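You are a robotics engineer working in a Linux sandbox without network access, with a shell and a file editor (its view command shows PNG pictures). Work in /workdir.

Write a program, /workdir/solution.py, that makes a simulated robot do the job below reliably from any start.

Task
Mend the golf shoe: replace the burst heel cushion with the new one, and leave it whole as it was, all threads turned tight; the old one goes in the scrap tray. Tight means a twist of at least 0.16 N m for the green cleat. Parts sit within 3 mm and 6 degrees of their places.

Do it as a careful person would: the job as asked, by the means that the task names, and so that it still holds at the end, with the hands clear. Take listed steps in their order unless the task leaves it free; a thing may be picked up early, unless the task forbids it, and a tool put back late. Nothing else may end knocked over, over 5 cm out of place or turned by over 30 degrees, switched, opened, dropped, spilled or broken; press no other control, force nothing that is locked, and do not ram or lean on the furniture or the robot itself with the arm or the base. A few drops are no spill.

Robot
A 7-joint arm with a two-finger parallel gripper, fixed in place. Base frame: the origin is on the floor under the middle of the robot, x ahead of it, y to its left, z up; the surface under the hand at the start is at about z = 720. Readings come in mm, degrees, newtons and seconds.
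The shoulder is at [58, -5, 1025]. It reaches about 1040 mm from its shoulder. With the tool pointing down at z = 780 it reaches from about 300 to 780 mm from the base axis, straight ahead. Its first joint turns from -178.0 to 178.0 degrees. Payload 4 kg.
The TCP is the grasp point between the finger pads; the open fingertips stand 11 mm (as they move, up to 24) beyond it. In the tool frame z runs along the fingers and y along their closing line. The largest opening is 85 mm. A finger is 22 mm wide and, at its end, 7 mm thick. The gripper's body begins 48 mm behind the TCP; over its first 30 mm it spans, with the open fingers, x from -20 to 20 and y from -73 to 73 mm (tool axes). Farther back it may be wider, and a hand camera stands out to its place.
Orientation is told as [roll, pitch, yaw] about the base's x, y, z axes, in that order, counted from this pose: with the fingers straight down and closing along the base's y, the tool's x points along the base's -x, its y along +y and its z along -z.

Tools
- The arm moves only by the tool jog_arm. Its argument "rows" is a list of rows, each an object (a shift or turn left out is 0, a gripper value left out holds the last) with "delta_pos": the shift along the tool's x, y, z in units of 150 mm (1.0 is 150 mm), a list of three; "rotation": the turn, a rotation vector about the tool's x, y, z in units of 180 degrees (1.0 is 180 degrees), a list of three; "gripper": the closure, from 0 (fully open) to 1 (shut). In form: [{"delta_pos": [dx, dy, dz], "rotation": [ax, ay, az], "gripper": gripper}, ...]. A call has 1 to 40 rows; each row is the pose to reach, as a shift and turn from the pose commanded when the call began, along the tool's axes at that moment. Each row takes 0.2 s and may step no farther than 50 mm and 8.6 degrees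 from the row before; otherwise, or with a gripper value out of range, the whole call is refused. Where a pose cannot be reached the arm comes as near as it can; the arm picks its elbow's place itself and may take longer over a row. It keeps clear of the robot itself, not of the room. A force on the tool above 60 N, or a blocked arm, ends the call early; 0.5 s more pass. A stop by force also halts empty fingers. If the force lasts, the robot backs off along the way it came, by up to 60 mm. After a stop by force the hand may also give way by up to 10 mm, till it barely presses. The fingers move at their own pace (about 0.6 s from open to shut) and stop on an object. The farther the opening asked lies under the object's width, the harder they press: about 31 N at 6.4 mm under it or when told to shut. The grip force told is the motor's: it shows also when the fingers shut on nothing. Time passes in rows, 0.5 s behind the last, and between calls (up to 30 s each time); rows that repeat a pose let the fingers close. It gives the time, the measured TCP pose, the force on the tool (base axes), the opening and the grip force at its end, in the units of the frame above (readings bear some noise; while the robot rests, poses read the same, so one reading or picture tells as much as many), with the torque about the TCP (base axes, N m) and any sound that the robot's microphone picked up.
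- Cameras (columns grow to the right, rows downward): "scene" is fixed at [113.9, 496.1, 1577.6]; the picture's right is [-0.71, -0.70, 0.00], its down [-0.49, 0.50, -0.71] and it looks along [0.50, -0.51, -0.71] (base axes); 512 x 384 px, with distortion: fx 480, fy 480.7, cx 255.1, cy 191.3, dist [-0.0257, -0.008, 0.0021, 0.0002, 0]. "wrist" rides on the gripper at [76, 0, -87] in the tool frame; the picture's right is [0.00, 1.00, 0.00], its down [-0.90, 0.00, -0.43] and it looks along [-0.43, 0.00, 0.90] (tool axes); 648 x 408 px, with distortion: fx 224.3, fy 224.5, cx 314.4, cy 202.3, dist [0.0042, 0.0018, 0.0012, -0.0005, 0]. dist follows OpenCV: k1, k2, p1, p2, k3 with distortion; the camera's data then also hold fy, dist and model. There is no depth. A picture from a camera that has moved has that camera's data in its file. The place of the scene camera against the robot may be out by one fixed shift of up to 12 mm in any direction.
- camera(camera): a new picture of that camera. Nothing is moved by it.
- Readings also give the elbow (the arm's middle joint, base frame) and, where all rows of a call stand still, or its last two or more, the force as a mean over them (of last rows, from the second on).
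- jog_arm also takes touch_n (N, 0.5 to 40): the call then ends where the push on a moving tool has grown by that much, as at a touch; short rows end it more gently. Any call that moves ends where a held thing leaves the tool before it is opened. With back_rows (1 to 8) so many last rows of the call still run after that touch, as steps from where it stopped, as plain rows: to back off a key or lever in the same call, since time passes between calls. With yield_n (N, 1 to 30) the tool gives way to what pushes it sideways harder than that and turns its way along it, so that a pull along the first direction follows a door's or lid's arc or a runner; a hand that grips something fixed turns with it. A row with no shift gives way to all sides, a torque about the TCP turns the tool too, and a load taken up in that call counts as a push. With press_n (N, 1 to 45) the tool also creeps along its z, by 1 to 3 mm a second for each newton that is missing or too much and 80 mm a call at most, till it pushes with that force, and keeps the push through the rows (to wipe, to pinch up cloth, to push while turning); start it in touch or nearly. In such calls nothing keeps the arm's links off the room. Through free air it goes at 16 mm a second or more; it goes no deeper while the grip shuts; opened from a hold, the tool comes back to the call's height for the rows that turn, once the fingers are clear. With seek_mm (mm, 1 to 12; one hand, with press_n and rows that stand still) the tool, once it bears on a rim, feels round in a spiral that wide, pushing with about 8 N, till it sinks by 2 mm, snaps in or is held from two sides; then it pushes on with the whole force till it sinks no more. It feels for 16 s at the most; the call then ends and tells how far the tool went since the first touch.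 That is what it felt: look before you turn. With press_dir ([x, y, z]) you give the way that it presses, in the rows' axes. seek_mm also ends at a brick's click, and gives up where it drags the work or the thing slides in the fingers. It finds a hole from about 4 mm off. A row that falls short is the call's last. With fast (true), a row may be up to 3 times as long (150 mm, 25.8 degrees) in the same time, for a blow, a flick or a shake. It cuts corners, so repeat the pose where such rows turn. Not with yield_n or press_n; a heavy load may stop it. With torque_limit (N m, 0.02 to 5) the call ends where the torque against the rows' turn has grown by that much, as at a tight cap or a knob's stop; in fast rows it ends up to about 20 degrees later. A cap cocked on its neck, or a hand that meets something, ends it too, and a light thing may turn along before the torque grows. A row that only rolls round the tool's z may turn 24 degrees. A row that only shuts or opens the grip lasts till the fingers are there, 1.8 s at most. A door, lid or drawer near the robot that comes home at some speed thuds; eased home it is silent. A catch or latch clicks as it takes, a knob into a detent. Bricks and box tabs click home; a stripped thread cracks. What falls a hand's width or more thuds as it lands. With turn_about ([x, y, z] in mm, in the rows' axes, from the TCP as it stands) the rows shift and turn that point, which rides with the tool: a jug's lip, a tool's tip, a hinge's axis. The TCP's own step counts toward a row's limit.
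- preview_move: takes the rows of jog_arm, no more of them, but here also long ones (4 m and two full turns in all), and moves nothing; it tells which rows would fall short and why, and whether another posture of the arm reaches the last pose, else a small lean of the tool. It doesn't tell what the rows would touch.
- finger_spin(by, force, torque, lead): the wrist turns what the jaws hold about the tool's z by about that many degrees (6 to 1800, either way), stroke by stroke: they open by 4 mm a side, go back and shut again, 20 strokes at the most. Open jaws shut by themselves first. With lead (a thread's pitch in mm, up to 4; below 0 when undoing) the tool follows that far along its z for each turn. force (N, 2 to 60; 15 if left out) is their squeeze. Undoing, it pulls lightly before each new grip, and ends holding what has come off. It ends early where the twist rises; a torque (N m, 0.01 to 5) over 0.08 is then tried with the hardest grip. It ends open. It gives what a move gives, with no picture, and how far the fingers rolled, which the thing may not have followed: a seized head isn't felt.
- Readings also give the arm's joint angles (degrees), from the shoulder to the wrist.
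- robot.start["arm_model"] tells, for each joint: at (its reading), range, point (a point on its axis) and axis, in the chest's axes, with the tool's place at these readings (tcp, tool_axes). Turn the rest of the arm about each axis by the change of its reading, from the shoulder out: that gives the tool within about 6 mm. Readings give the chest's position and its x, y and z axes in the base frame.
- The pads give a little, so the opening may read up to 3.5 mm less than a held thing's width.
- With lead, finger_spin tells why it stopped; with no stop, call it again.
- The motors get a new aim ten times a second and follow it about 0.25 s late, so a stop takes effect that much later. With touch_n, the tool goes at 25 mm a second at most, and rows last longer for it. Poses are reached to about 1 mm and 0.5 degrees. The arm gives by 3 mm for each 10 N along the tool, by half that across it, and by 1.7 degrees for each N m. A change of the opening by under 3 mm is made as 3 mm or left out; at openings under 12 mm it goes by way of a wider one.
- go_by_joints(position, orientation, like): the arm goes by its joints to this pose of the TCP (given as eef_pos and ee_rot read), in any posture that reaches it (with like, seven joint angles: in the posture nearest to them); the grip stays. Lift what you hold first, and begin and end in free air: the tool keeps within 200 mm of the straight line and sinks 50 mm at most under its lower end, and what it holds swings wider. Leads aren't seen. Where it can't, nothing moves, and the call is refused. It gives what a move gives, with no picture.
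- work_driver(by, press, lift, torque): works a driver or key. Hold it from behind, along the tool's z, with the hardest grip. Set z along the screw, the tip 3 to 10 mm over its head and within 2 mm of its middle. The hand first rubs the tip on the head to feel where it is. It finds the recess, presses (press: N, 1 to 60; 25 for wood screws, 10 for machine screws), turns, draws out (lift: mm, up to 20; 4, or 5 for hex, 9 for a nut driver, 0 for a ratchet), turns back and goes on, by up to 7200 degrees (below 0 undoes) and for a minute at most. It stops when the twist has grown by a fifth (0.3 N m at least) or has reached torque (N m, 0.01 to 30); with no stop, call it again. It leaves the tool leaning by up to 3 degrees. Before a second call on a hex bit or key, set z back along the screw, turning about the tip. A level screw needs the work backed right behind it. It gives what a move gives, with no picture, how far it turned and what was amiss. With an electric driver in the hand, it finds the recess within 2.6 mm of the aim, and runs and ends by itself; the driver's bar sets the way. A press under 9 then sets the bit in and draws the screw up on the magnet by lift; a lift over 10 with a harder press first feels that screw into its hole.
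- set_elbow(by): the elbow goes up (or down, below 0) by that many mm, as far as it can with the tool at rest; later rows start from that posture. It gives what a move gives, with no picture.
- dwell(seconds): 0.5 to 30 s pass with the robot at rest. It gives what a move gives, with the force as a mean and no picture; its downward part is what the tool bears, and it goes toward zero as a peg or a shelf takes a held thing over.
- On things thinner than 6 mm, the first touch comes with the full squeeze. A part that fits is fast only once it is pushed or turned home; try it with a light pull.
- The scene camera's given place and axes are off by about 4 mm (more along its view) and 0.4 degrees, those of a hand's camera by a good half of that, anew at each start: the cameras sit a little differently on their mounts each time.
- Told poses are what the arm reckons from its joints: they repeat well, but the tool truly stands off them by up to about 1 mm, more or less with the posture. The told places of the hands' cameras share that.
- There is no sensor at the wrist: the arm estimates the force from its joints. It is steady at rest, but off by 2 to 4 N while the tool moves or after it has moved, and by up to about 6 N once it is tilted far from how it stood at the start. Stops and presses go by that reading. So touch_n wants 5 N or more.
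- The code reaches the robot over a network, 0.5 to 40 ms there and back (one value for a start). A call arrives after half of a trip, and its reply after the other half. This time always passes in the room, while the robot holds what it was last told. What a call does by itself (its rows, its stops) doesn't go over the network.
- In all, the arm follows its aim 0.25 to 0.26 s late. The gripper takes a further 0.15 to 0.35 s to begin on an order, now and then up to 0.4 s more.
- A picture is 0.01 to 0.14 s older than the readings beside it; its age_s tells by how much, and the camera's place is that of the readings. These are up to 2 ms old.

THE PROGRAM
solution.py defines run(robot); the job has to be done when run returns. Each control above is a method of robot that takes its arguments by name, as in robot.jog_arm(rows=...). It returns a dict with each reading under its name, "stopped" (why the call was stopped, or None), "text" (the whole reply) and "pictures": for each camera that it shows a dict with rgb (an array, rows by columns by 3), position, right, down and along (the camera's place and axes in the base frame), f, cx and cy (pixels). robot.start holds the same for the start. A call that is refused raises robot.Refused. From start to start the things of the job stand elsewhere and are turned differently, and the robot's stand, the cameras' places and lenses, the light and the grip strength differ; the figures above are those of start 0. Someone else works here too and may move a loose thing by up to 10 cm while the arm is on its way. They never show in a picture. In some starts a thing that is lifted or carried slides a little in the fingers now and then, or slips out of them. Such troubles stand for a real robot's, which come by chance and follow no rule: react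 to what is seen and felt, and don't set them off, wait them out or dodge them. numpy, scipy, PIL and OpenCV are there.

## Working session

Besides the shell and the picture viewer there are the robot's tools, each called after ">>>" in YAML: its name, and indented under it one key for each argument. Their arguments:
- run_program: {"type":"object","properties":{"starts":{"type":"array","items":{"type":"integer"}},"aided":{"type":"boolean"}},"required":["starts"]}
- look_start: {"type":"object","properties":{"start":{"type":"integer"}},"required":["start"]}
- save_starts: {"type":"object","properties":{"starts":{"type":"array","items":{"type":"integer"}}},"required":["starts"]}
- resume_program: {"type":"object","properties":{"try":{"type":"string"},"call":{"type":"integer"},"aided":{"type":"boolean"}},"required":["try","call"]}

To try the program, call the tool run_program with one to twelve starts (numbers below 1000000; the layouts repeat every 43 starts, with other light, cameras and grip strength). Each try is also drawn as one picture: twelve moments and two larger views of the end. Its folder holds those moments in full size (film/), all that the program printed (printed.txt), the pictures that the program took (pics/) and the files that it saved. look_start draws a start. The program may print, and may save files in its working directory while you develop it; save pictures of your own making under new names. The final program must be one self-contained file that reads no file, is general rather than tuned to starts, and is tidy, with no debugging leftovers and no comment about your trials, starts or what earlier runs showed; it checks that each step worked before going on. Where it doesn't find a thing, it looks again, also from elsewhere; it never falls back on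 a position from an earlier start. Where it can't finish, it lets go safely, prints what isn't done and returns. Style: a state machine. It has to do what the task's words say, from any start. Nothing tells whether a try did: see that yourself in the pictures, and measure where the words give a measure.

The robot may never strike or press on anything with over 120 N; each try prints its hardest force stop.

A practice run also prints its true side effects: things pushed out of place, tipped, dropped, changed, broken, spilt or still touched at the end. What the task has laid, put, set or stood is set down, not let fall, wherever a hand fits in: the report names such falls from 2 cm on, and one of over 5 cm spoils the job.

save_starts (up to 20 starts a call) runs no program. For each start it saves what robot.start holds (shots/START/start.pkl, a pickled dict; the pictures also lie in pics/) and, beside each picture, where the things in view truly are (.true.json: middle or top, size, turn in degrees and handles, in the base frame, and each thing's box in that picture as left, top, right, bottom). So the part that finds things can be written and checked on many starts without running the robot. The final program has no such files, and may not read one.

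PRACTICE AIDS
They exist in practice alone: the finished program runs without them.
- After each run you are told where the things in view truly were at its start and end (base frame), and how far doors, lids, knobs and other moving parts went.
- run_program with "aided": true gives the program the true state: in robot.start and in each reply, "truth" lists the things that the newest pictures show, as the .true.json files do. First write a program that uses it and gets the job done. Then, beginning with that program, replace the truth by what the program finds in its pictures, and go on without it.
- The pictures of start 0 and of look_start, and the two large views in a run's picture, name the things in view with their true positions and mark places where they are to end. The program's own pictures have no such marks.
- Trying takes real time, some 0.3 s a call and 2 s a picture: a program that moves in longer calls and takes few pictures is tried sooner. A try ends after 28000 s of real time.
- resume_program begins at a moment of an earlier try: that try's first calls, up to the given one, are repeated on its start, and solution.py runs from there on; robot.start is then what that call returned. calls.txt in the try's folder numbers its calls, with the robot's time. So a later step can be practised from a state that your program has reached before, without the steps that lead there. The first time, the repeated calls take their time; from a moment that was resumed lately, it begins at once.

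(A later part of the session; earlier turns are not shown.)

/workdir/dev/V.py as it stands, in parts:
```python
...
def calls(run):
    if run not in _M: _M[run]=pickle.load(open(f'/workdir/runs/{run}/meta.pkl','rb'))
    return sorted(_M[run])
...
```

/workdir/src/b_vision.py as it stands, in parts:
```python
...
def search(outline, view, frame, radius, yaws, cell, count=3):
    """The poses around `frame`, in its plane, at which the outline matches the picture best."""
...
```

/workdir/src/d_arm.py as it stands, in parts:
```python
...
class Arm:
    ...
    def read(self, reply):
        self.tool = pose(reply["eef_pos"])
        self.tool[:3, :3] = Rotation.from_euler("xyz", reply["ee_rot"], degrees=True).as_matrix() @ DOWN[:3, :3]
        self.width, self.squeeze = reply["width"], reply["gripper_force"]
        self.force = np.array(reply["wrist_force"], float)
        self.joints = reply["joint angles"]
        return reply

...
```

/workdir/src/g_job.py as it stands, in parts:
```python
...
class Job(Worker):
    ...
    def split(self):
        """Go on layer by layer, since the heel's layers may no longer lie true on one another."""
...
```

>>> run_program:
  starts: [430,432,433,434,435,437,444,447,454,458,463,466]

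```text
start 430: the program ran to its end; ended at 612 s after 290 calls; force stops 0; side effects: none; picture: runs/026_start430/film.png
truly, at the start (base frame, mm): new cushion middle [642.0, -120.0, 738.0], turned -132.0 degrees; orange heel wedge middle [634.0, 116.0, 868.0], turned -90.0 degrees; grey shank plate middle [634.0, 94.0, 881.0], turned -90.0 degrees; black heel tread middle [634.0, 116.0, 882.0], turned -90.0 degrees; green cleat middle [612.0, 0.0, 882.0], turned -90.0 degrees; green cleat middle [650.0, 0.0, 882.0], turned -90.0 degrees; green cleat middle [631.0, -42.0, 882.0], turned -90.0 degrees; green cleat middle [633.0, 146.0, 892.0], turned -90.0 degrees; green cleat middle [633.0, 84.0, 892.0], turned -90.0 degrees; scrap tray top [658.0, 350.0, 734.0], turned -90.0 degrees
truly, at the end (base frame, mm): new cushion middle [642.0, -120.0, 738.0], turned -132.0 degrees; orange heel wedge middle [632.0, 116.0, 897.0], turned -90.0 degrees; grey shank plate middle [513.0, 91.0, 747.0], turned -69.0 degrees; black heel tread middle [502.0, 107.0, 746.0], turned -69.0 degrees; green cleat middle [612.0, 0.0, 882.0], turned -90.0 degrees; green cleat middle [650.0, 0.0, 882.0], turned -90.0 degrees; green cleat middle [631.0, -42.0, 882.0], turned -90.0 degrees; green cleat middle [503.0, 168.0, 736.0], turned -45.0 degrees; burst heel cushion middle [633.0, 115.0, 864.0], turned -90.0 degrees; scrap tray top [658.0, 350.0, 734.0], turned -90.0 degrees; golf shoe middle [633.0, 51.0, 813.0], turned -90.0 degrees; golf shoe board middle [598.0, 50.0, 725.0], turned -90.0 degrees; leaflet middle [871.0, -225.0, 853.0], turned -91.0 degrees; scrap tray middle [658.0, 350.0, 742.0], turned -90.0 degrees
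Stopped: the heel tread is not to be found.
Not done: set aside the heel tread.
Not done: set aside the shank plate.
Not done: set aside the heel wedge.
Not done: scrap the burst cushion.
Not done: fit the new cushion.
Not done: fit the heel wedge.
Not done: fit the shank plate.
Not done: fit the heel tread.
Not done: fit the front heel cleat.
Not done: fit the rear heel cleat.
Not done: tighten the front heel cleat.
Not done: tighten the rear heel cleat.
Not done: look in the tray for the burst cushion.
Not done: look over the heel's three layers.

start 432: the program ran to its end; ended at 767 s after 299 calls; force stops 0; side effects: none; picture: runs/026_start432/film.png
truly, at the start (base frame, mm): new cushion middle [726.0, -102.0, 738.0], turned -54.0 degrees; orange heel wedge middle [684.0, 166.0, 868.0], turned -90.0 degrees; grey shank plate middle [684.0, 144.0, 881.0], turned -90.0 degrees; black heel tread middle [684.0, 166.0, 882.0], turned -90.0 degrees; green cleat middle [662.0, 50.0, 882.0], turned -90.0 degrees; green cleat middle [700.0, 50.0, 882.0], turned -90.0 degrees; green cleat middle [681.0, 8.0, 882.0], turned -90.0 degrees; green cleat middle [683.0, 196.0, 892.0], turned -90.0 degrees; green cleat middle [683.0, 134.0, 892.0], turned -90.0 degrees; scrap tray top [708.0, 400.0, 734.0], turned -90.0 degrees
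truly, at the end (base frame, mm): orange heel wedge middle [684.0, 165.0, 868.0], turned -90.0 degrees; grey shank plate middle [684.0, 144.0, 881.0], turned -90.0 degrees; black heel tread middle [684.0, 165.0, 882.0], turned -90.0 degrees; green cleat middle [662.0, 50.0, 882.0], turned -90.0 degrees; green cleat middle [700.0, 50.0, 882.0], turned -90.0 degrees; green cleat middle [681.0, 8.0, 882.0], turned -90.0 degrees; green cleat middle [683.0, 196.0, 892.0], turned -91.0 degrees; green cleat middle [683.0, 134.0, 892.0], turned -85.0 degrees; burst heel cushion middle [710.0, 402.0, 742.0], turned 0.0 degrees; scrap tray top [708.0, 400.0, 734.0], turned -90.0 degrees; golf shoe middle [683.0, 101.0, 813.0], turned -90.0 degrees; golf shoe board middle [648.0, 100.0, 725.0], turned -90.0 degrees; scrap tray middle [708.0, 400.0, 742.0], turned -90.0 degrees; leaflet middle [913.0, -201.0, 853.0], turned -90.0 degrees
The shoe is mended, and the burst cushion lies in the scrap tray.

start 433: the program ran to its end; ended at 744 s after 300 calls; force stops 0; side effects: none; picture: runs/026_start433/film.png
truly, at the start (base frame, mm): new cushion middle [669.0, -320.0, 738.0], turned 36.0 degrees; orange heel wedge middle [634.0, -84.0, 868.0], turned -90.0 degrees; grey shank plate middle [634.0, -106.0, 881.0], turned -90.0 degrees; black heel tread middle [634.0, -84.0, 882.0], turned -90.0 degrees; green cleat middle [612.0, -200.0, 882.0], turned -90.0 degrees; green cleat middle [650.0, -200.0, 882.0], turned -90.0 degrees; green cleat middle [631.0, -242.0, 882.0], turned -90.0 degrees; green cleat middle [633.0, -54.0, 892.0], turned -90.0 degrees; green cleat middle [633.0, -116.0, 892.0], turned -90.0 degrees; scrap tray top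 [658.0, 150.0, 734.0], turned -90.0 degrees
truly, at the end (base frame, mm): orange heel wedge middle [635.0, -84.0, 868.0], turned -90.0 degrees; grey shank plate middle [634.0, -106.0, 881.0], turned -90.0 degrees; black heel tread middle [635.0, -84.0, 882.0], turned -90.0 degrees; green cleat middle [612.0, -200.0, 882.0], turned -90.0 degrees; green cleat middle [650.0, -200.0, 882.0], turned -90.0 degrees; green cleat middle [631.0, -242.0, 882.0], turned -90.0 degrees; green cleat middle [633.0, -54.0, 892.0], turned -128.0 degrees; green cleat middle [633.0, -116.0, 892.0], turned -135.0 degrees; burst heel cushion middle [659.0, 151.0, 742.0], turned -90.0 degrees; scrap tray top [658.0, 150.0, 734.0], turned -90.0 degrees; golf shoe middle [633.0, -149.0, 813.0], turned -90.0 degrees; golf shoe board middle [598.0, -150.0, 725.0], turned -90.0 degrees; scrap tray middle [658.0, 150.0, 742.0], turned -90.0 degrees; leaflet middle [881.0, -439.0, 853.0], turned -90.0 degrees
The shoe is mended, and the burst cushion lies in the scrap tray.

start 434: the program ran to its end; ended at 763 s after 298 calls; force stops 0; side effects: none; picture: runs/026_start434/film.png
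truly, at the start (base frame, mm): new cushion middle [669.0, -54.0, 738.0], turned -132.0 degrees; orange heel wedge middle [684.0, 166.0, 868.0], turned -90.0 degrees; grey shank plate middle [684.0, 144.0, 881.0], turned -90.0 degrees; black heel tread middle [684.0, 166.0, 882.0], turned -90.0 degrees; green cleat middle [662.0, 50.0, 882.0], turned -90.0 degrees; green cleat middle [700.0, 50.0, 882.0], turned -90.0 degrees; green cleat middle [681.0, 8.0, 882.0], turned -90.0 degrees; green cleat middle [683.0, 196.0, 892.0], turned -90.0 degrees; green cleat middle [683.0, 134.0, 892.0], turned -90.0 degrees; scrap tray top [708.0, 400.0, 734.0], turned -90.0 degrees; golf shoe middle [683.0, 101.0, 813.0], turned -90.0 degrees; golf shoe board middle [648.0, 100.0, 725.0], turned -90.0 degrees
truly, at the end (base frame, mm): orange heel wedge middle [684.0, 165.0, 868.0], turned -90.0 degrees; grey shank plate middle [684.0, 144.0, 881.0], turned -90.0 degrees; black heel tread middle [684.0, 165.0, 882.0], turned -90.0 degrees; green cleat middle [662.0, 50.0, 882.0], turned -90.0 degrees; green cleat middle [700.0, 50.0, 882.0], turned -90.0 degrees; green cleat middle [681.0, 8.0, 882.0], turned -90.0 degrees; green cleat middle [683.0, 196.0, 892.0], turned -86.0 degrees; green cleat middle [683.0, 134.0, 892.0], turned -86.0 degrees; burst heel cushion middle [711.0, 405.0, 742.0], turned 15.0 degrees; scrap tray top [708.0, 400.0, 734.0], turned -90.0 degrees; golf shoe middle [683.0, 101.0, 813.0], turned -90.0 degrees; golf shoe board middle [648.0, 100.0, 725.0], turned -90.0 degrees; scrap tray middle [708.0, 400.0, 742.0], turned -90.0 degrees; leaflet middle [939.0, -200.0, 853.0], turned -89.0 degrees
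The shoe is mended, and the burst cushion lies in the scrap tray.

start 435: the program ran to its end; ended at 754 s after 289 calls; force stops 0; side effects: none; picture: runs/026_start435/film.png
truly, at the start (base frame, mm): new cushion middle [554.0, -215.0, 738.0], turned 7.0 degrees; orange heel wedge middle [634.0, 16.0, 868.0], turned -90.0 degrees; grey shank plate middle [634.0, -6.0, 881.0], turned -90.0 degrees; black heel tread middle [634.0, 16.0, 882.0], turned -90.0 degrees; green cleat middle [612.0, -100.0, 882.0], turned -90.0 degrees; green cleat middle [650.0, -100.0, 882.0], turned -90.0 degrees; green cleat middle [631.0, -142.0, 882.0], turned -90.0 degrees; green cleat middle [633.0, 46.0, 892.0], turned -90.0 degrees; green cleat middle [633.0, -16.0, 892.0], turned -90.0 degrees; scrap tray top [658.0, 250.0, 734.0], turned -90.0 degrees; golf shoe middle [633.0, -49.0, 813.0], turned -90.0 degrees
truly, at the end (base frame, mm): orange heel wedge middle [635.0, 15.0, 868.0], turned -90.0 degrees; grey shank plate middle [635.0, -7.0, 881.0], turned -90.0 degrees; black heel tread middle [635.0, 15.0, 882.0], turned -90.0 degrees; green cleat middle [612.0, -100.0, 882.0], turned -90.0 degrees; green cleat middle [650.0, -100.0, 882.0], turned -90.0 degrees; green cleat middle [631.0, -142.0, 882.0], turned -90.0 degrees; green cleat middle [633.0, 46.0, 892.0], turned -82.0 degrees; green cleat middle [633.0, -16.0, 892.0], turned -75.0 degrees; burst heel cushion middle [658.0, 251.0, 742.0], turned -90.0 degrees; scrap tray top [658.0, 250.0, 734.0], turned -90.0 degrees; golf shoe middle [633.0, -49.0, 813.0], turned -90.0 degrees; golf shoe board middle [598.0, -50.0, 725.0], turned -90.0 degrees; scrap tray middle [658.0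, 250.0, 742.0], turned -90.0 degrees; leaflet middle [886.0, -353.0, 853.0], turned -91.0 degrees
The shoe is mended, and the burst cushion lies in the scrap tray.

start 437: the program ran to its end; ended at 797 s after 311 calls; force stops 0; side effects: none; picture: runs/026_start437/film.png
truly, at the start (base frame, mm): new cushion middle [664.0, -17.0, 738.0], turned -145.0 degrees; orange heel wedge middle [634.0, 216.0, 868.0], turned -90.0 degrees; grey shank plate middle [634.0, 194.0, 881.0], turned -90.0 degrees; black heel tread middle [634.0, 216.0, 882.0], turned -90.0 degrees; green cleat middle [612.0, 100.0, 882.0], turned -90.0 degrees; green cleat middle [650.0, 100.0, 882.0], turned -90.0 degrees; green cleat middle [631.0, 58.0, 882.0], turned -90.0 degrees; green cleat middle [633.0, 246.0, 892.0], turned -90.0 degrees; green cleat middle [633.0, 184.0, 892.0], turned -90.0 degrees; scrap tray top [658.0, 450.0, 734.0], turned -90.0 degrees
truly, at the end (base frame, mm): orange heel wedge middle [635.0, 216.0, 868.0], turned -90.0 degrees; grey shank plate middle [635.0, 194.0, 881.0], turned -90.0 degrees; black heel tread middle [635.0, 216.0, 882.0], turned -90.0 degrees; green cleat middle [612.0, 100.0, 882.0], turned -90.0 degrees; green cleat middle [650.0, 100.0, 882.0], turned -90.0 degrees; green cleat middle [631.0, 58.0, 882.0], turned -90.0 degrees; green cleat middle [633.0, 246.0, 892.0], turned -86.0 degrees; green cleat middle [633.0, 184.0, 892.0], turned -88.0 degrees; burst heel cushion middle [662.0, 451.0, 742.0], turned 0.0 degrees; scrap tray top [658.0, 450.0, 734.0], turned -90.0 degrees; golf shoe middle [633.0, 151.0, 813.0], turned -90.0 degrees; golf shoe board middle [598.0, 150.0, 725.0], turned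 -90.0 degrees; scrap tray middle [658.0, 450.0, 742.0], turned -90.0 degrees; leaflet middle [889.0, -143.0, 853.0], turned -90.0 degrees
The shoe is mended, and the burst cushion lies in the scrap tray.

start 444: the program ran to its end; ended at 788 s after 316 calls; force stops 0; side effects: none; picture: runs/026_start444/film.png
truly, at the start (base frame, mm): new cushion middle [704.0, -121.0, 738.0], turned -58.0 degrees; orange heel wedge middle [634.0, 116.0, 868.0], turned -90.0 degrees; grey shank plate middle [634.0, 94.0, 881.0], turned -90.0 degrees; black heel tread middle [634.0, 116.0, 882.0], turned -90.0 degrees; green cleat middle [612.0, 0.0, 882.0], turned -90.0 degrees; green cleat middle [650.0, 0.0, 882.0], turned -90.0 degrees; green cleat middle [631.0, -42.0, 882.0], turned -90.0 degrees; green cleat middle [633.0, 146.0, 892.0], turned -90.0 degrees; green cleat middle [633.0, 84.0, 892.0], turned -90.0 degrees; scrap tray top [658.0, 350.0, 734.0], turned -90.0 degrees; golf shoe middle [633.0, 51.0, 813.0], turned -90.0 degrees; golf shoe board middle [598.0, 50.0, 725.0], turned -90.0 degrees
truly, at the end (base frame, mm): orange heel wedge middle [635.0, 115.0, 868.0], turned -90.0 degrees; grey shank plate middle [635.0, 94.0, 881.0], turned -90.0 degrees; black heel tread middle [635.0, 115.0, 882.0], turned -90.0 degrees; green cleat middle [612.0, 0.0, 882.0], turned -90.0 degrees; green cleat middle [650.0, 0.0, 882.0], turned -90.0 degrees; green cleat middle [631.0, -42.0, 882.0], turned -90.0 degrees; green cleat middle [633.0, 146.0, 892.0], turned -84.0 degrees; green cleat middle [633.0, 84.0, 892.0], turned -76.0 degrees; burst heel cushion middle [658.0, 350.0, 742.0], turned -90.0 degrees; scrap tray top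 [658.0, 350.0, 734.0], turned -90.0 degrees; golf shoe middle [633.0, 51.0, 813.0], turned -90.0 degrees; golf shoe board middle [598.0, 50.0, 725.0], turned -90.0 degrees; scrap tray middle [658.0, 350.0, 742.0], turned -90.0 degrees; leaflet middle [880.0, -191.0, 853.0], turned -93.0 degrees
The shoe is mended, and the burst cushion lies in the scrap tray.

start 447: the program ran to its end; ended at 856 s after 330 calls; force stops 0; side effects: none; picture: runs/026_start447/film.png
truly, at the start (base frame, mm): new cushion middle [675.0, 30.0, 738.0], turned 68.0 degrees; orange heel wedge middle [684.0, 266.0, 868.0], turned -90.0 degrees; grey shank plate middle [684.0, 244.0, 881.0], turned -90.0 degrees; black heel tread middle [684.0, 266.0, 882.0], turned -90.0 degrees; green cleat middle [662.0, 150.0, 882.0], turned -90.0 degrees; green cleat middle [700.0, 150.0, 882.0], turned -90.0 degrees; green cleat middle [681.0, 108.0, 882.0], turned -90.0 degrees; green cleat middle [683.0, 296.0, 892.0], turned -90.0 degrees; green cleat middle [683.0, 234.0, 892.0], turned -90.0 degrees; scrap tray top [708.0, 500.0, 734.0], turned -90.0 degrees
truly, at the end (base frame, mm): orange heel wedge middle [685.0, 265.0, 868.0], turned -90.0 degrees; grey shank plate middle [685.0, 244.0, 881.0], turned -90.0 degrees; black heel tread middle [685.0, 265.0, 882.0], turned -90.0 degrees; green cleat middle [662.0, 150.0, 882.0], turned -90.0 degrees; green cleat middle [700.0, 150.0, 882.0], turned -90.0 degrees; green cleat middle [681.0, 108.0, 882.0], turned -90.0 degrees; green cleat middle [683.0, 296.0, 892.0], turned -42.0 degrees; green cleat middle [683.0, 234.0, 892.0], turned -85.0 degrees; burst heel cushion middle [711.0, 503.0, 742.0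], turned 16.0 degrees; scrap tray top [708.0, 500.0, 734.0], turned -90.0 degrees; golf shoe middle [683.0, 201.0, 813.0], turned -90.0 degrees; golf shoe board middle [648.0, 200.0, 725.0], turned -90.0 degrees; scrap tray middle [708.0, 500.0, 742.0], turned -90.0 degrees; leaflet middle [921.0, -56.0, 853.0], turned -88.0 degrees
The shoe is mended, and the burst cushion lies in the scrap tray.

start 454: the program ran to its end; ended at 764 s after 300 calls; force stops 0; side effects: none; picture: runs/026_start454/film.png
truly, at the start (base frame, mm): new cushion middle [672.0, -395.0, 738.0], turned 35.0 degrees; orange heel wedge middle [684.0, -134.0, 868.0], turned -90.0 degrees; grey shank plate middle [684.0, -156.0, 881.0], turned -90.0 degrees; black heel tread middle [684.0, -134.0, 882.0], turned -90.0 degrees; green cleat middle [662.0, -250.0, 882.0], turned -90.0 degrees; green cleat middle [700.0, -250.0, 882.0], turned -90.0 degrees; green cleat middle [681.0, -292.0, 882.0], turned -90.0 degrees; green cleat middle [683.0, -104.0, 892.0], turned -90.0 degrees; green cleat middle [683.0, -166.0, 892.0], turned -90.0 degrees; scrap tray top [708.0, 100.0, 734.0], turned -90.0 degrees
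truly, at the end (base frame, mm): orange heel wedge middle [684.0, -135.0, 868.0], turned -90.0 degrees; grey shank plate middle [684.0, -157.0, 881.0], turned -90.0 degrees; black heel tread middle [684.0, -135.0, 882.0], turned -90.0 degrees; green cleat middle [662.0, -250.0, 882.0], turned -90.0 degrees; green cleat middle [700.0, -250.0, 882.0], turned -90.0 degrees; green cleat middle [681.0, -292.0, 882.0], turned -90.0 degrees; green cleat middle [683.0, -104.0, 892.0], turned -84.0 degrees; green cleat middle [683.0, -166.0, 892.0], turned -129.0 degrees; burst heel cushion middle [709.0, 99.0, 742.0], turned -90.0 degrees; scrap tray top [708.0, 100.0, 734.0], turned -90.0 degrees; golf shoe middle [683.0, -199.0, 813.0], turned -90.0 degrees; golf shoe board middle [648.0, -200.0, 725.0], turned -90.0 degrees; scrap tray middle [708.0, 100.0, 742.0], turned -90.0 degrees; leaflet middle [937.0, -493.0, 853.0], turned -89.0 degrees
The shoe is mended, and the burst cushion lies in the scrap tray.

start 458: the program ran to its end; ended at 773 s after 304 calls; force stops 0; side effects: none; picture: runs/026_start458/film.png
truly, at the start (base frame, mm): new cushion middle [653.0, -9.0, 738.0], turned -178.0 degrees; orange heel wedge middle [634.0, 216.0, 868.0], turned -90.0 degrees; grey shank plate middle [634.0, 194.0, 881.0], turned -90.0 degrees; black heel tread middle [634.0, 216.0, 882.0], turned -90.0 degrees; green cleat middle [612.0, 100.0, 882.0], turned -90.0 degrees; green cleat middle [650.0, 100.0, 882.0], turned -90.0 degrees; green cleat middle [631.0, 58.0, 882.0], turned -90.0 degrees; green cleat middle [633.0, 246.0, 892.0], turned -90.0 degrees; green cleat middle [633.0, 184.0, 892.0], turned -90.0 degrees; scrap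 tray top [658.0, 450.0, 734.0], turned -90.0 degrees; golf shoe middle [633.0, 151.0, 813.0], turned -90.0 degrees; golf shoe board middle [598.0, 150.0, 725.0], turned -90.0 degrees
truly, at the end (base frame, mm): orange heel wedge middle [635.0, 215.0, 868.0], turned -90.0 degrees; grey shank plate middle [634.0, 193.0, 881.0], turned -90.0 degrees; black heel tread middle [635.0, 215.0, 882.0], turned -90.0 degrees; green cleat middle [612.0, 100.0, 882.0], turned -90.0 degrees; green cleat middle [650.0, 100.0, 882.0], turned -90.0 degrees; green cleat middle [631.0, 58.0, 882.0], turned -90.0 degrees; green cleat middle [633.0, 246.0, 892.0], turned -84.0 degrees; green cleat middle [633.0, 184.0, 892.0], turned -84.0 degrees; burst heel cushion middle [658.0, 453.0, 742.0], turned -89.0 degrees; scrap tray top [658.0, 450.0, 734.0], turned -90.0 degrees; golf shoe middle [633.0, 151.0, 813.0], turned -90.0 degrees; golf shoe board middle [598.0, 150.0, 725.0], turned -90.0 degrees; scrap tray middle [658.0, 450.0, 742.0], turned -90.0 degrees; leaflet middle [872.0, -152.0, 853.0], turned -88.0 degrees
The shoe is mended, and the burst cushion lies in the scrap tray.

start 463: the program ran to its end; ended at 818 s after 330 calls; force stops 0; side effects: none; picture: runs/026_start463/film.png
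truly, at the start (base frame, mm): new cushion middle [701.0, -121.0, 738.0], turned 135.0 degrees; orange heel wedge middle [634.0, 116.0, 868.0], turned -90.0 degrees; grey shank plate middle [634.0, 94.0, 881.0], turned -90.0 degrees; black heel tread middle [634.0, 116.0, 882.0], turned -90.0 degrees; green cleat middle [612.0, 0.0, 882.0], turned -90.0 degrees; green cleat middle [650.0, 0.0, 882.0], turned -90.0 degrees; green cleat middle [631.0, -42.0, 882.0], turned -90.0 degrees; green cleat middle [633.0, 146.0, 892.0], turned -90.0 degrees; green cleat middle [633.0, 84.0, 892.0], turned -90.0 degrees; scrap tray top [658.0, 350.0, 734.0], turned -90.0 degrees; golf shoe middle [633.0, 51.0, 813.0], turned -90.0 degrees
truly, at the end (base frame, mm): orange heel wedge middle [635.0, 115.0, 868.0], turned -90.0 degrees; grey shank plate middle [635.0, 94.0, 881.0], turned -90.0 degrees; black heel tread middle [635.0, 115.0, 882.0], turned -90.0 degrees; green cleat middle [612.0, 0.0, 882.0], turned -90.0 degrees; green cleat middle [650.0, 0.0, 882.0], turned -90.0 degrees; green cleat middle [631.0, -42.0, 882.0], turned -90.0 degrees; green cleat middle [633.0, 146.0, 892.0], turned -144.0 degrees; green cleat middle [633.0, 84.0, 892.0], turned -84.0 degrees; burst heel cushion middle [658.0, 352.0, 742.0], turned -90.0 degrees; scrap tray top [658.0, 350.0, 734.0], turned -90.0 degrees; golf shoe middle [633.0, 51.0, 813.0], turned -90.0 degrees; golf shoe board middle [598.0, 50.0, 725.0], turned -90.0 degrees; scrap tray middle [658.0, 350.0, 742.0], turned -90.0 degrees; leaflet middle [876.0, -190.0, 853.0], turned -91.0 degrees
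The shoe is mended, and the burst cushion lies in the scrap tray.

start 466: the program ran to its end; ended at 860 s after 345 calls; force stops 0; side effects: none; picture: runs/026_start466/film.png
truly, at the start (base frame, mm): new cushion middle [664.0, 79.0, 738.0], turned -62.0 degrees; orange heel wedge middle [634.0, 316.0, 868.0], turned -90.0 degrees; grey shank plate middle [634.0, 294.0, 881.0], turned -90.0 degrees; black heel tread middle [634.0, 316.0, 882.0], turned -90.0 degrees; green cleat middle [612.0, 200.0, 882.0], turned -90.0 degrees; green cleat middle [650.0, 200.0, 882.0], turned -90.0 degrees; green cleat middle [631.0, 158.0, 882.0], turned -90.0 degrees; green cleat middle [633.0, 346.0, 892.0], turned -90.0 degrees; green cleat middle [633.0, 284.0, 892.0], turned -90.0 degrees; scrap tray top [658.0, 550.0, 734.0], turned -90.0 degrees; golf shoe middle [633.0, 251.0, 813.0], turned -90.0 degrees; golf shoe board middle [598.0, 250.0, 725.0], turned -90.0 degrees
truly, at the end (base frame, mm): orange heel wedge middle [634.0, 315.0, 868.0], turned -91.0 degrees; grey shank plate middle [634.0, 293.0, 881.0], turned -91.0 degrees; black heel tread middle [634.0, 315.0, 882.0], turned -91.0 degrees; green cleat middle [612.0, 200.0, 882.0], turned -90.0 degrees; green cleat middle [650.0, 200.0, 882.0], turned -90.0 degrees; green cleat middle [631.0, 158.0, 882.0], turned -90.0 degrees; green cleat middle [633.0, 346.0, 892.0], turned -92.0 degrees; green cleat middle [633.0, 284.0, 892.0], turned -86.0 degrees; burst heel cushion middle [660.0, 553.0, 742.0], turned 15.0 degrees; scrap tray top [658.0, 550.0, 734.0], turned -90.0 degrees; golf shoe middle [633.0, 251.0, 813.0], turned -90.0 degrees; golf shoe board middle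 [598.0, 250.0, 725.0], turned -90.0 degrees; scrap tray middle [658.0, 550.0, 742.0], turned -90.0 degrees; leaflet middle [886.0, -11.0, 853.0], turned -92.0 degrees
The shoe is mended, and the burst cushion lies in the scrap tray.
```

```bash
cd /workdir; ls runs/026_start430 runs/026_start430/film; sed -n 1,3p runs/026_start430/calls.txt | cut -c1-400; wc -l runs/026_start430/calls.txt; sed -n 62,135p runs/026_start430/calls.txt | cut -c1-200
```

```text
runs/026_start430:
calls.txt
film
film.png
pics
printed.txt
solution.py

runs/026_start430/film:
00_0s.png
01_22s.png
02_33s.png
03_136s.png
04_239s.png
05_271s.png
06_319s.png
07_356s.png
08_418s.png
09_495s.png
10_550s.png
11_612s.png
1 7.2 s go_by_joints
2 7.3 s camera
3 8.3 s go_by_joints
290 runs/026_start430/calls.txt
62 279.6 s jog_arm
63 279.6 s camera
64 280.9 s jog_arm
65 281.9 s jog_arm
66 282.8 s jog_arm
67 282.8 s camera
68 283.7 s jog_arm
69 283.8 s camera
70 284.5 s jog_arm
71 286.4 s jog_arm
72 286.5 s camera
73 287.9 s jog_arm
74 290.2 s jog_arm
75 291.4 s jog_arm
76 292.5 s jog_arm
77 293.6 s jog_arm
78 295.0 s jog_arm
79 295.8 s jog_arm
80 295.8 s camera
81 296.6 s jog_arm
82 297.3 s jog_arm
83 297.3 s camera
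84 299.4 s jog_arm
85 299.4 s camera
86 301.6 s jog_arm
87 301.6 s camera
88 302.9 s jog_arm
89 302.9 s camera
90 304.4 s jog_arm
91 304.4 s camera
92 306.8 s jog_arm
93 306.8 s camera
94 309.1 s jog_arm
95 309.1 s camera
96 311.6 s jog_arm
97 311.7 s camera
98 313.1 s jog_arm
99 313.1 s camera
100 316.0 s jog_arm
101 316.0 s camera
102 318.6 s jog_arm
103 318.6 s camera
104 322.6 s jog_arm
105 322.7 s camera
106 324.7 s jog_arm
107 324.8 s camera
108 328.3 s jog_arm
109 329.0 s jog_arm
110 329.0 s camera
111 331.2 s jog_arm
112 331.2 s camera
113 333.9 s jog_arm
114 333.9 s camera
115 336.4 s jog_arm
116 336.4 s camera
117 339.9 s jog_arm
118 339.9 s camera
119 342.0 s jog_arm
120 342.1 s camera
121 344.3 s jog_arm
122 344.3 s camera
123 347.6 s jog_arm
124 347.6 s camera
125 351.7 s jog_arm
126 351.7 s camera
127 355.5 s jog_arm
128 355.5 s camera
129 360.6 s jog_arm
130 360.6 s camera
131 363.2 s jog_arm
132 363.2 s camera
133 365.7 s jog_arm
134 365.7 s camera
135 368.5 s jog_arm
```

View /workdir/runs/026_start430/film.png

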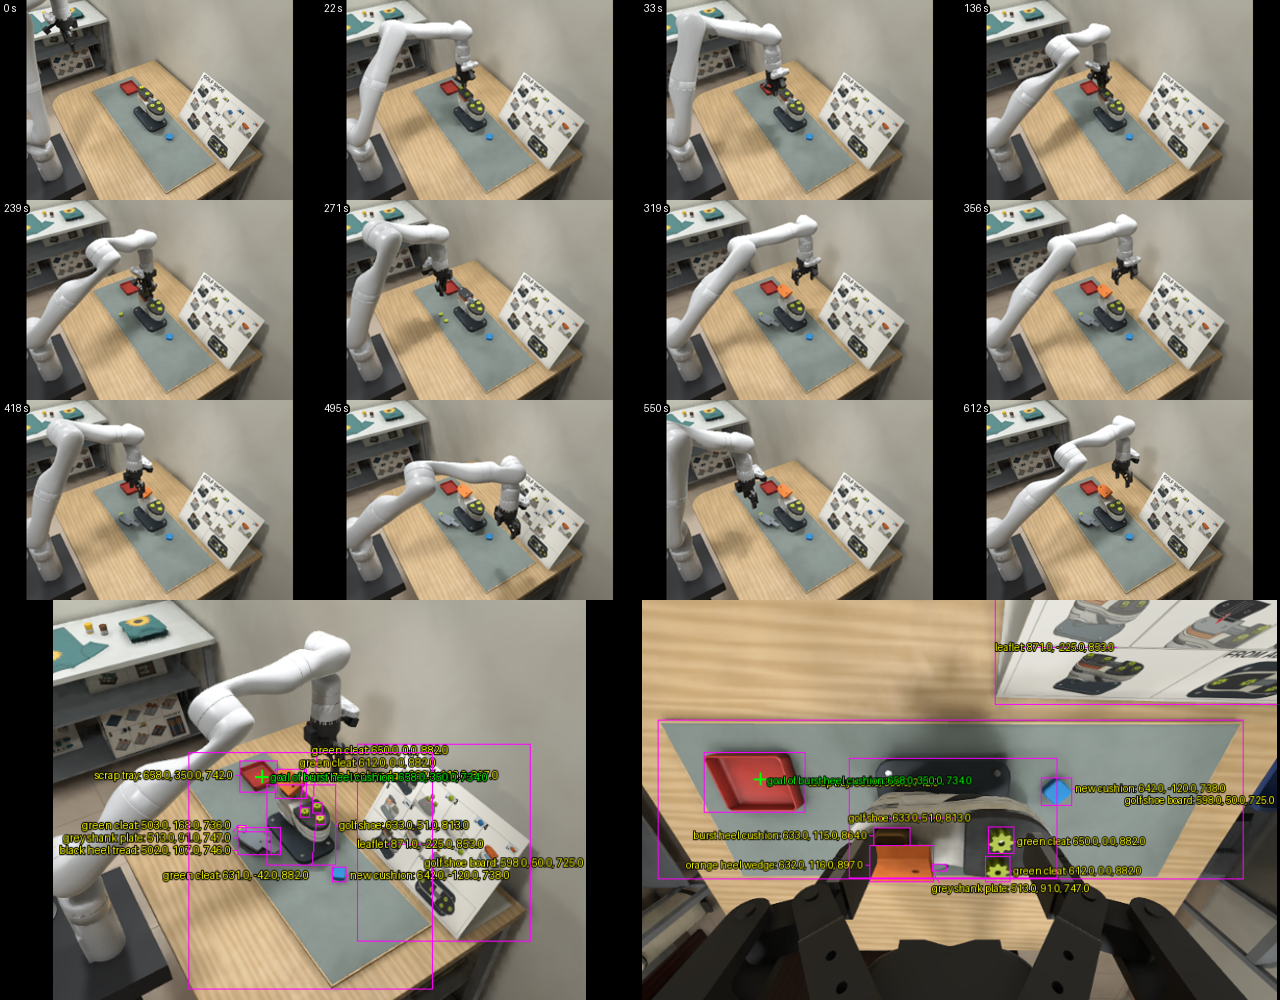

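```bash
cd /workdir && ls runs/026_start430/pics | grep png | head -40 | tr '\n' ' '; grep -c camera runs/026_start430/calls.txt; grep -n camera runs/026_start430/calls.txt | head -30 | cut -d: -f1 | tr '\n' ' '; python3 - <<'E'
import cv2,glob,numpy as np,re
run='runs/026_start430'
cams=[int(l.split()[0]) for l in open(run+'/calls.txt') if 'camera' in l]
fs=[f for f in sorted(glob.glob(run+'/pics/*_wrist.png')) if '/000_' not in f]
print(len(cams),len(fs))
m=dict(zip(cams,fs[len(fs)-len(cams):]))
ims=[]
for c in (69,72,80,83,85,89):
    im=cv2.imread(m[c]); cv2.putText(im,str(c),(5,20),0,.7,(0,0,255),2); ims.append(im)
cv2.imwrite('/tmp/a.png',np.vstack([np.hstack(ims[:3]),np.hstack(ims[3:])]))
E
```

```text
000_scene.png 000_wrist.png 003_wrist.png 005_wrist.png 007_wrist.png 010_wrist.png 012_wrist.png 014_wrist.png 025_wrist.png 028_wrist.png 030_wrist.png 032_wrist.png 036_wrist.png 042_wrist.png 055_wrist.png 058_wrist.png 064_wrist.png 076_wrist.png 080_wrist.png 082_wrist.png 086_wrist.png 094_wrist.png 097_wrist.png 099_wrist.png 102_wrist.png 104_wrist.png 106_wrist.png 108_wrist.png 110_wrist.png 112_wrist.png 114_wrist.png 116_wrist.png 119_wrist.png 121_wrist.png 123_wrist.png 126_wrist.png 128_wrist.png 130_wrist.png 133_wrist.png 135_wrist.png 122
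2 4 6 8 10 12 21 23 25 27 30 34 45 48 52 63 67 69 72 80 83 85 87 89 91 93 95 97 99 101 122 122
```

View /tmp/a.png

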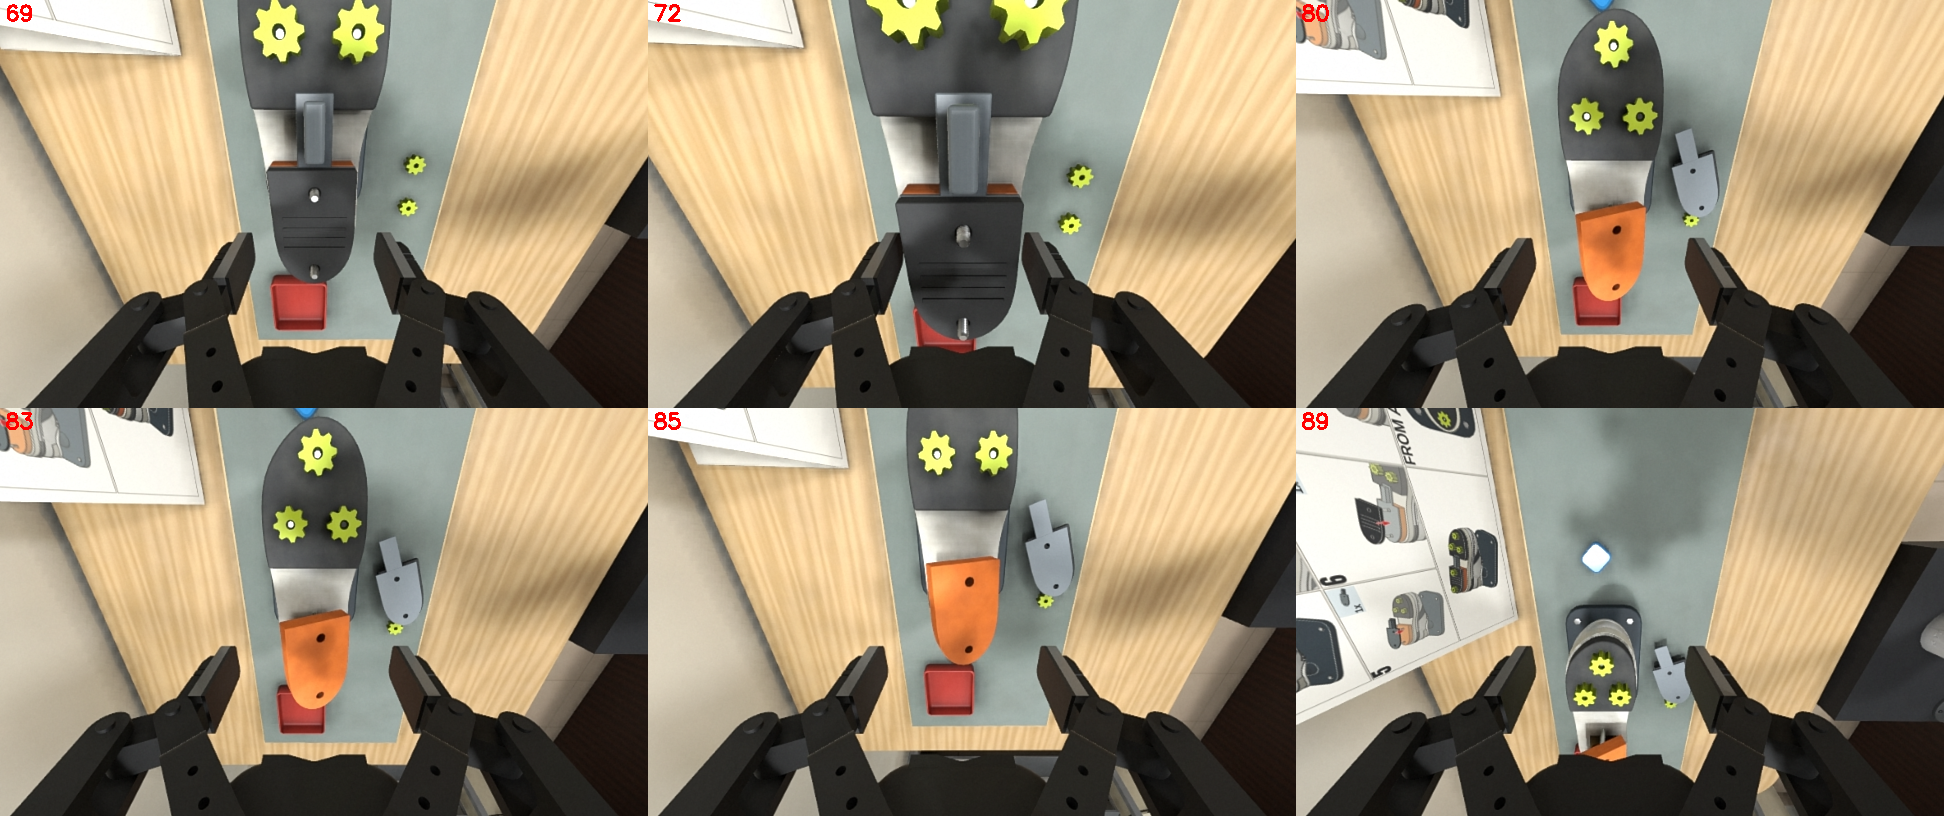

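```bash
cd /workdir && python3 - <<'E'
import glob,re
n=0;carr=0
for f in sorted(glob.glob('runs/*/log.txt')):
    L=open(f).read().split('\n'); 
    for i,l in enumerate(L):
        if l.startswith('== recover') and not any('STAGED' in x for x in L[max(0,i-4):i]):
            prev=[x for x in L[:i] if x.startswith('==')][-1]
            J=[x for x in L[:i] if re.match(r'\d+ \d+s',x)][-2:]
            pos=[re.search(r'\[ ?([-\d. ]+)\]',x).group(1).split() for x in J]
            end=open(f.replace('log.txt','printed.txt')).read().split('\n')[0][:30]
            print(f[5:-8],prev[3:].split('(')[0],'|',pos[0],'->',pos[1],'|',end)
E
for r in runs/026_*; do echo $r $(wc -l < $r/calls.txt); done
```

```text
016_start0 park the front heel cleat  | ['528.8', '73.9', '799.8'] -> ['529.4', '73.2', '885.8'] | The shoe is mended.
016_start2 scrap the burst cushion  | ['682.6', '163.9', '965.5'] -> ['617.6', '332.8', '975.3'] | Stopped: no headway at 'scrap'
016_start26 scrap the burst cushion  | ['679.6', '-191.8', '974.5'] -> ['713.4', '-200.1', '969.6'] | Stopped: no headway at 'scrap'
017_start17 lift the heel's three layers  | ['683.5', '255.5', '882.9'] -> ['684.3', '254.8', '920.7'] | The shoe is mended, and the bu
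017_start7 park the new cushion  | ['656.9', '-22.4', '965.7'] -> ['504.1', '452.7', '966.7'] | The shoe is mended, and the bu
018_start13 scrap the burst cushion  | ['633.5', '114.7', '965.4'] -> ['631.4', '314.5', '973.9'] | Stopped: no headway in the sta
018_start20 insert the heel's three layers  | ['503.4', '-173.3', '794.3'] -> ['502.6', '-173.8', '939.5'] | Stopped: the shoe is not to be
019_start22 park the new cushion  | ['503.6', '368.8', '796.9'] -> ['503.7', '369.2', '773.7'] | The shoe is mended, and the bu
019_start26 lift the heel's three layers  | ['593.2', '-372.7', '883.'] -> ['593.2', '-373.1', '921.3'] | Stopped: no headway in the sta
019_start8 park the shank plate  | ['556.8', '230.5', '966.9'] -> ['557.4', '231.1', '845.'] | The shoe is mended, and the bu
020_start16 scrap the burst cushion  | ['680.7', '108.5', '965.7'] -> ['677.', '128.8', '966.5'] | The shoe is mended, and the bu
020_start28 lift the shank plate  | ['506.4', '98.5', '768.5'] -> ['505.9', '98.9', '791.6'] | Stopped: no headway in the sta
020_start31 park the front heel cleat  | ['612.6', '-196.3', '964.7'] -> ['575.6', '-187.6', '965.7'] | Stopped: the rear heel cleat i
020_start31 park the new cushion  | ['526.3', '-407.8', '965.4'] -> ['525.8', '-408.', '801.2'] | Stopped: the rear heel cleat i
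020_start31 lift the heel wedge  | ['553.5', '-323.4', '752.'] -> ['553.6', '-322.9', '782.7'] | Stopped: the rear heel cleat i
020_start31 park the rear heel cleat  | ['474.7', '-202.', '965.5'] -> ['499.7', '-175.3', '965.3'] | Stopped: the rear heel cleat i
022_start3 lift the rear heel cleat  | ['592.8', '4.9', '757.2'] -> ['592.9', '4.6', '795.3'] | Stopped: no headway in the sta
022_start7 turn_over the front heel cleat  | ['504.3', '280.5', '798.7'] -> ['504.2', '279.7', '932.'] | find_shoe uns par DROP recover
024_start26 park the front heel cleat  | ['546.1', '-236.9', '965.3'] -> ['546.4', '-236.8', '872.7'] | The shoe is mended, and the bu
025_start16 lift the heel's three layers  | ['633.1', '5.8', '883.9'] -> ['632.6', '5.', '926.1'] | The shoe is mended, and the bu
025_start17 park the new cushion  | ['538.8', '448.6', '965.6'] -> ['538.1', '444.9', '965.5'] | Stopped: no headway in the sta
025_start17 park the shank plate  | ['550.3', '106.4', '803.3'] -> ['549.6', '106.2', '966.4'] | Stopped: no headway in the sta
025_start26 park the new cushion  | ['553.9', '-289.4', '965.4'] -> ['680.', '-98.3', '964.3'] | The burst cushion fell into th
025_start26 insert the rear heel cleat  | ['543.9', '-237.7', '798.7'] -> ['544.2', '-237.6', '897.8'] | The burst cushion fell into th
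025_start31 lift the rear heel cleat  | ['538.7', '-119.8', '757.'] -> ['539.2', '-119.9', '798.8'] | The shoe is mended, and the bu
runs/026_start430 290
runs/026_start432 299
runs/026_start433 300
runs/026_start434 298
runs/026_start435 289
runs/026_start437 311
runs/026_start444 316
runs/026_start447 330
runs/026_start454 300
runs/026_start458 304
runs/026_start463 330
runs/026_start466 345
```

```bash
cd /workdir && cat dev/mkdrop.py; python3 - <<'E'
import glob,re
for f in sorted(glob.glob('runs/*/log.txt')):
    L=open(f).read().split('\n'); 
    for i,l in enumerate(L):
        if l.startswith("== recover the heel's"):
            st=[x for x in L[max(0,i-4):i] if 'STAGED' in x]
            T={}
            for x in L[i:i+90]:
                m=re.match(r'\s+T (orange heel wedge|grey shank plate|black heel tread) (\[.*\]) (\S+) (\S+)',x)
                if m and m.group(1)[0] not in T: T[m.group(1)[0]]=(tuple(round(float(v)) for v in m.group(2)[1:-1].split()),m.group(4))
            end=open(f.replace('log.txt','printed.txt')).read().split('\n')[0][:14]
            print(f[5:-8],re.sub(r' +',' ',st[0][12:]) if st else 'REAL',*[f"{k}{v[0]}t{v[1]}".replace(' ','') for k,v in T.items()],'|',end)
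E
```

```text
"""mkdrop.py 'START:action/thing/where,...' ... -> dev/drop.py (staged drops, practice only)"""
import sys,glob,json
T={}
for a in sys.argv[1:]:
    s,plan=a.split(':')
    for f in glob.glob(f'/workdir/shots/{int(s)%43}/**/*.true.json',recursive=True):
        j=json.load(open(f)); j=j if isinstance(j,list) else j.get('things',j)
        for t in j:
            if t['name']=='new cushion' and 'centre' in t: T[tuple(t['centre'][:2])]=[p.split('/') for p in plan.split(',') if p]
open('/workdir/dev/drop.py','w').write(f'_T={T!r}\n'+'''
_c=[t['centre'] for t in _JOB.robot.truth if t['name']=='new cushion' and 'centre' in t]
_PLAN=min(_T.items(),key=lambda kv:np.hypot(kv[0][0]-_c[0][0],kv[0][1]-_c[0][1]))[1] if _c else []
def _follow(self,poses,opening=None,_f=Arm.follow,**o):
    j=_JOB
    for p in _PLAN:
        if j.held and p[0] in j.tasks[0].action and p[1] in j.held.name and not o:
            for k,fr in enumerate(poses):
                x,y,z=apply(inverse(j.shoe),fr[:3,3]); w=p[2]; val=float(w[1:]); x0,y0,z0=apply(inverse(j.shoe),(poses[k-1] if k else self.aim)[:3,3])
                a,b={'y':(y0,y),'z':(z0,z),'x':(x0,x)}[w[0]]
                if (a-val)*(b-val)<0:
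                    _PLAN.remove(p); mid=fr.copy(); mid[:3,3]+=(( poses[k-1] if k else self.aim)[:3,3]-fr[:3,3])*(b-val)/(b-a)
                    _f(self,poses[:k]+[mid]); j.robot.say('STAGED DROP',p,apply(inverse(j.shoe),mid[:3,3])); _SEQ.append('DROP')
                    return _f(self,[mid]+poses[k:],min(85,j.held.kind.opening+10))
    return _f(self,poses,opening,**o)
Arm.follow=_follow
''')
print(len(T))
017_start17 REAL o(0,0,8)t0 g(20,1,21)t0 b(0,0,22)t0 | The shoe is me
018_start1 ['set', 'three', 'y-35'] [ 30.88 -35. 105.01] o(25,-102,-100)t172 g(42,-126,-112)t172 b(24,-124,-117)t169 | Stopped: there
018_start12 ['fit', 'three', 'z20'] [ 102.16 -128.97 20. ] o(93,-128,-124)t0 g(114,-130,-111)t0 b(93,-128,-110)t0 | Stopped: there
018_start13 ['fit', 'three', 'y-90'] [ 77.45 -90. 105.15] o(75,-94,-122)t0 g(84,-139,-113)t21 b(60,-142,-116)t20 | Stopped: no he
018_start16 ['fit', 'three', 'x30'] [30. 0.38 87.06] o(21,1,30)t0 g(42,0,44)t0 b(21,1,44)t0 | Stopped: the s
018_start20 REAL o(83,-145,-123)t0 g(101,-125,-110)t0 b(80,-119,-109)t0 | Stopped: the s
018_start26 ['set', 'three', 'z-20'] [ 89.82 -129.6 -20. ] o(80,-127,-123)t0 g(102,-130,-110)t0 b(81,-128,-109)t0 | Stopped: the s
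018_start28 ['set', 'three', 'y-70'] [ 53.23 -70. 104.98] o(45,-74,-110)t22 g(90,-124,-116)t18 b(68,-125,-114)t18 | Stopped: no he
018_start31 ['set', 'three', 'y-110'] [ 68.06 -110. 104.98] o(67,-130,-124)t0 g(87,-130,-110)t0 b(66,-127,-110)t0 | Stopped: the s
018_start33 ['set', 'three', 'z95'] [ 8.92 0.56 95. ] o(-1,1,9)t0 g(21,2,22)t0 b(-1,1,23)t0 | Stopped: no he
018_start5 ['set', 'three', 'z-70'] [ 101.37 -128.93 -70. ] o(91,-126,-122)t0 g(113,-127,-109)t0 b(91,-126,-108)t0 | Stopped: the s
018_start8 ['fit', 'three', 'y-15'] [ 55.97 -15. 105.01] o(45,-13,29)t7 g(69,-17,39)t7 b(47,-17,42)t7 | Stopped: no he
019_start1 ['set', 'three', 'y-85'] [ 70.28 -85. 105.05] o(59,-85,-114)t19 g(68,-126,-113)t18 b(46,-152,-117)t17 | Stopped: no he
019_start12 ['fit', 'three', 'z20'] [ 90.21 -130.56 20. ] o(81,-129,-124)t0 g(103,-131,-111)t0 b(81,-128,-110)t0 | Stopped: no he
019_start13 ['fit', 'three', 'y-55'] [ 71.65 -55. 105.02] o(65,-104,-115)t166 g(94,-147,-124)t179 b(76,-145,-126)t180 | Stopped: the h
019_start26 REAL o(0,2,8)t0 g(22,1,21)t0 b(0,2,22)t0 | Stopped: no he
019_start26 ['set', 'three', 'y-115'] [ 80.66 -115. 105. ] o(74,-117,-123)t0 g(94,-120,-110)t0 b(73,-117,-109)t0 | Stopped: no he
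019_start28 ['set', 'three', 'y-70'] [ 52.76 -70. 105.01] o(41,-71,-110)t27 g(63,-110,-114)t22 b(42,-115,-114)t22 | Stopped: no he
019_start31 ['set', 'three', 'z-20'] [ 90.17 -129.04 -20. ] o(81,-128,-123)t0 g(102,-130,-110)t0 b(81,-128,-109)t0 | Stopped: the r
019_start5 ['set', 'three', 'z-70'] [ 101.53 -129.06 -70. ] o(91,-126,-122)t0 g(113,-127,-109)t0 b(91,-126,-108)t0 | Stopped: no he
019_start8 ['fit', 'three', 'y-15'] [ 55.84 -15. 105.01] o(47,-14,29)t7 g(69,-15,39)t7 b(48,-15,42)t7 | The shoe is me
020_start1 ['set', 'three', 'y-85'] [ 69.45 -85. 105.1 ] o(61,-86,-113)t19 g(96,-139,-116)t17 b(75,-138,-115)t17 | Stopped: row 1
020_start12 ['fit', 'three', 'z20'] [ 89.52 -130.02 20. ] o(81,-132,-124)t0 g(102,-134,-111)t0 b(81,-132,-110)t0 | Stopped: no he
020_start26 ['set', 'three', 'y-115'] [ 91.79 -115. 104.98] o(82,-113,-123)t0 g(103,-116,-110)t0 b(82,-113,-109)t0 | Stopped: no he
020_start28 ['set', 'three', 'y-70'] [ 59.46 -70. 105.04] o(49,-71,-110)t24 g(76,-112,-112)t22 b(54,-110,-112)t22 | Stopped: no he
020_start31 ['set', 'three', 'z-20'] [ 138.71 -129.13 -20. ] o(128,-128,-123)t0 g(149,-130,-110)t0 b(128,-128,-109)t0 | Stopped: the r
020_start5 ['set', 'three', 'z-70'] [ 89.19 -128.97 -70. ] o(80,-126,-122)t0 g(101,-128,-109)t0 b(80,-126,-108)t0 | The shoe is me
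022_start1 ['set', 'three', 'y-85'] [ 69.83 -85. 105.01] o(61,-87,-114)t17 g(82,-92,-102)t17 b(60,-90,-100)t17 | Stopped: no he
022_start12 ['fit', 'three', 'z20'] [ 90.02 -129.86 20. ] o(82,-130,-124)t0 g(111,-123,-111)t0 b(89,-124,-110)t0 | The shoe is me
022_start26 ['set', 'three', 'y-115'] [ 90.61 -115. 104.97] o(90,-123,-123)t0 g(111,-125,-110)t0 b(90,-123,-109)t0 | The shoe is me
022_start28 ['set', 'three', 'y-70'] [ 59.73 -70. 104.95] o(56,-79,-112)t24 g(75,-116,-112)t24 b(54,-117,-112)t24 | The shoe is me
022_start31 ['set', 'three', 'z-20'] [ 90.05 -129.45 -20. ] o(80,-131,-123)t0 g(100,-129,-110)t0 b(80,-127,-109)t0 | Stopped: the r
022_start5 ['set', 'three', 'z-70'] [ 102.07 -128.87 -70. ] o(92,-126,-122)t0 g(114,-127,-109)t0 b(92,-126,-108)t0 | The shoe is me
024_start1 ['set', 'three', 'y-85'] [ 69.95 -85. 104.99] o(60,-96,-123)t0 g(82,-98,-110)t0 b(60,-96,-109)t0 | Stopped: no he
024_start12 ['fit', 'three', 'y-100'] [ 80.04 -100. 104.94] o(72,-100,-124)t0 g(94,-102,-111)t0 b(72,-100,-110)t0 | The shoe is me
024_start28 ['fit', 'three', 'y-50'] [ 69.75 -50. 105.02] o(53,-76,-108)t176 g(84,-107,-124)t179 b(60,-112,-126)t180 | Stopped: the h
024_start5 ['set', 'three', 'y-40'] [ 38.82 -40. 105.13] o(-4,-95,-107)t163 g(46,-98,-120)t163 b(24,-114,-116)t163 | Stopped: the h
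025_start1 ['set', 'three', 'y-85'] [ 69.7 -85. 104.99] o(57,-99,-123)t0 g(77,-101,-110)t0 b(57,-113,-109)t0 | The shoe is me
025_start16 REAL o(-1,1,8)t0 g(21,1,20)t0 b(-1,1,22)t0 | The shoe is me
025_start16 ['fit', 'three', 'z60'] [ 42.12 -129.08 60. ] o(32,-127,-124)t0 g(53,-129,-110)t0 b(32,-127,-110)t0 | The shoe is me
025_start17 ['set', 'three', 'y-110'] [ 87.65 -110. 105.08] o(79,-109,-123)t0 g(101,-110,-110)t0 b(79,-108,-109)t0 | Stopped: no he
025_start20 ['set', 'three', 'y-100'] [ 34.19 -100. 104.99] o(-3,-98,-122)t0 g(1044,-17,-836)t117 b(1078,-39,-830)t94 | Stopped: the h
025_start5 ['fit', 'three', 'y-120'] [ 97.08 -120. 104.65] o(86,-118,-122)t0 g(107,-122,-109)t0 b(86,-118,-108)t0 | The burst cush
```

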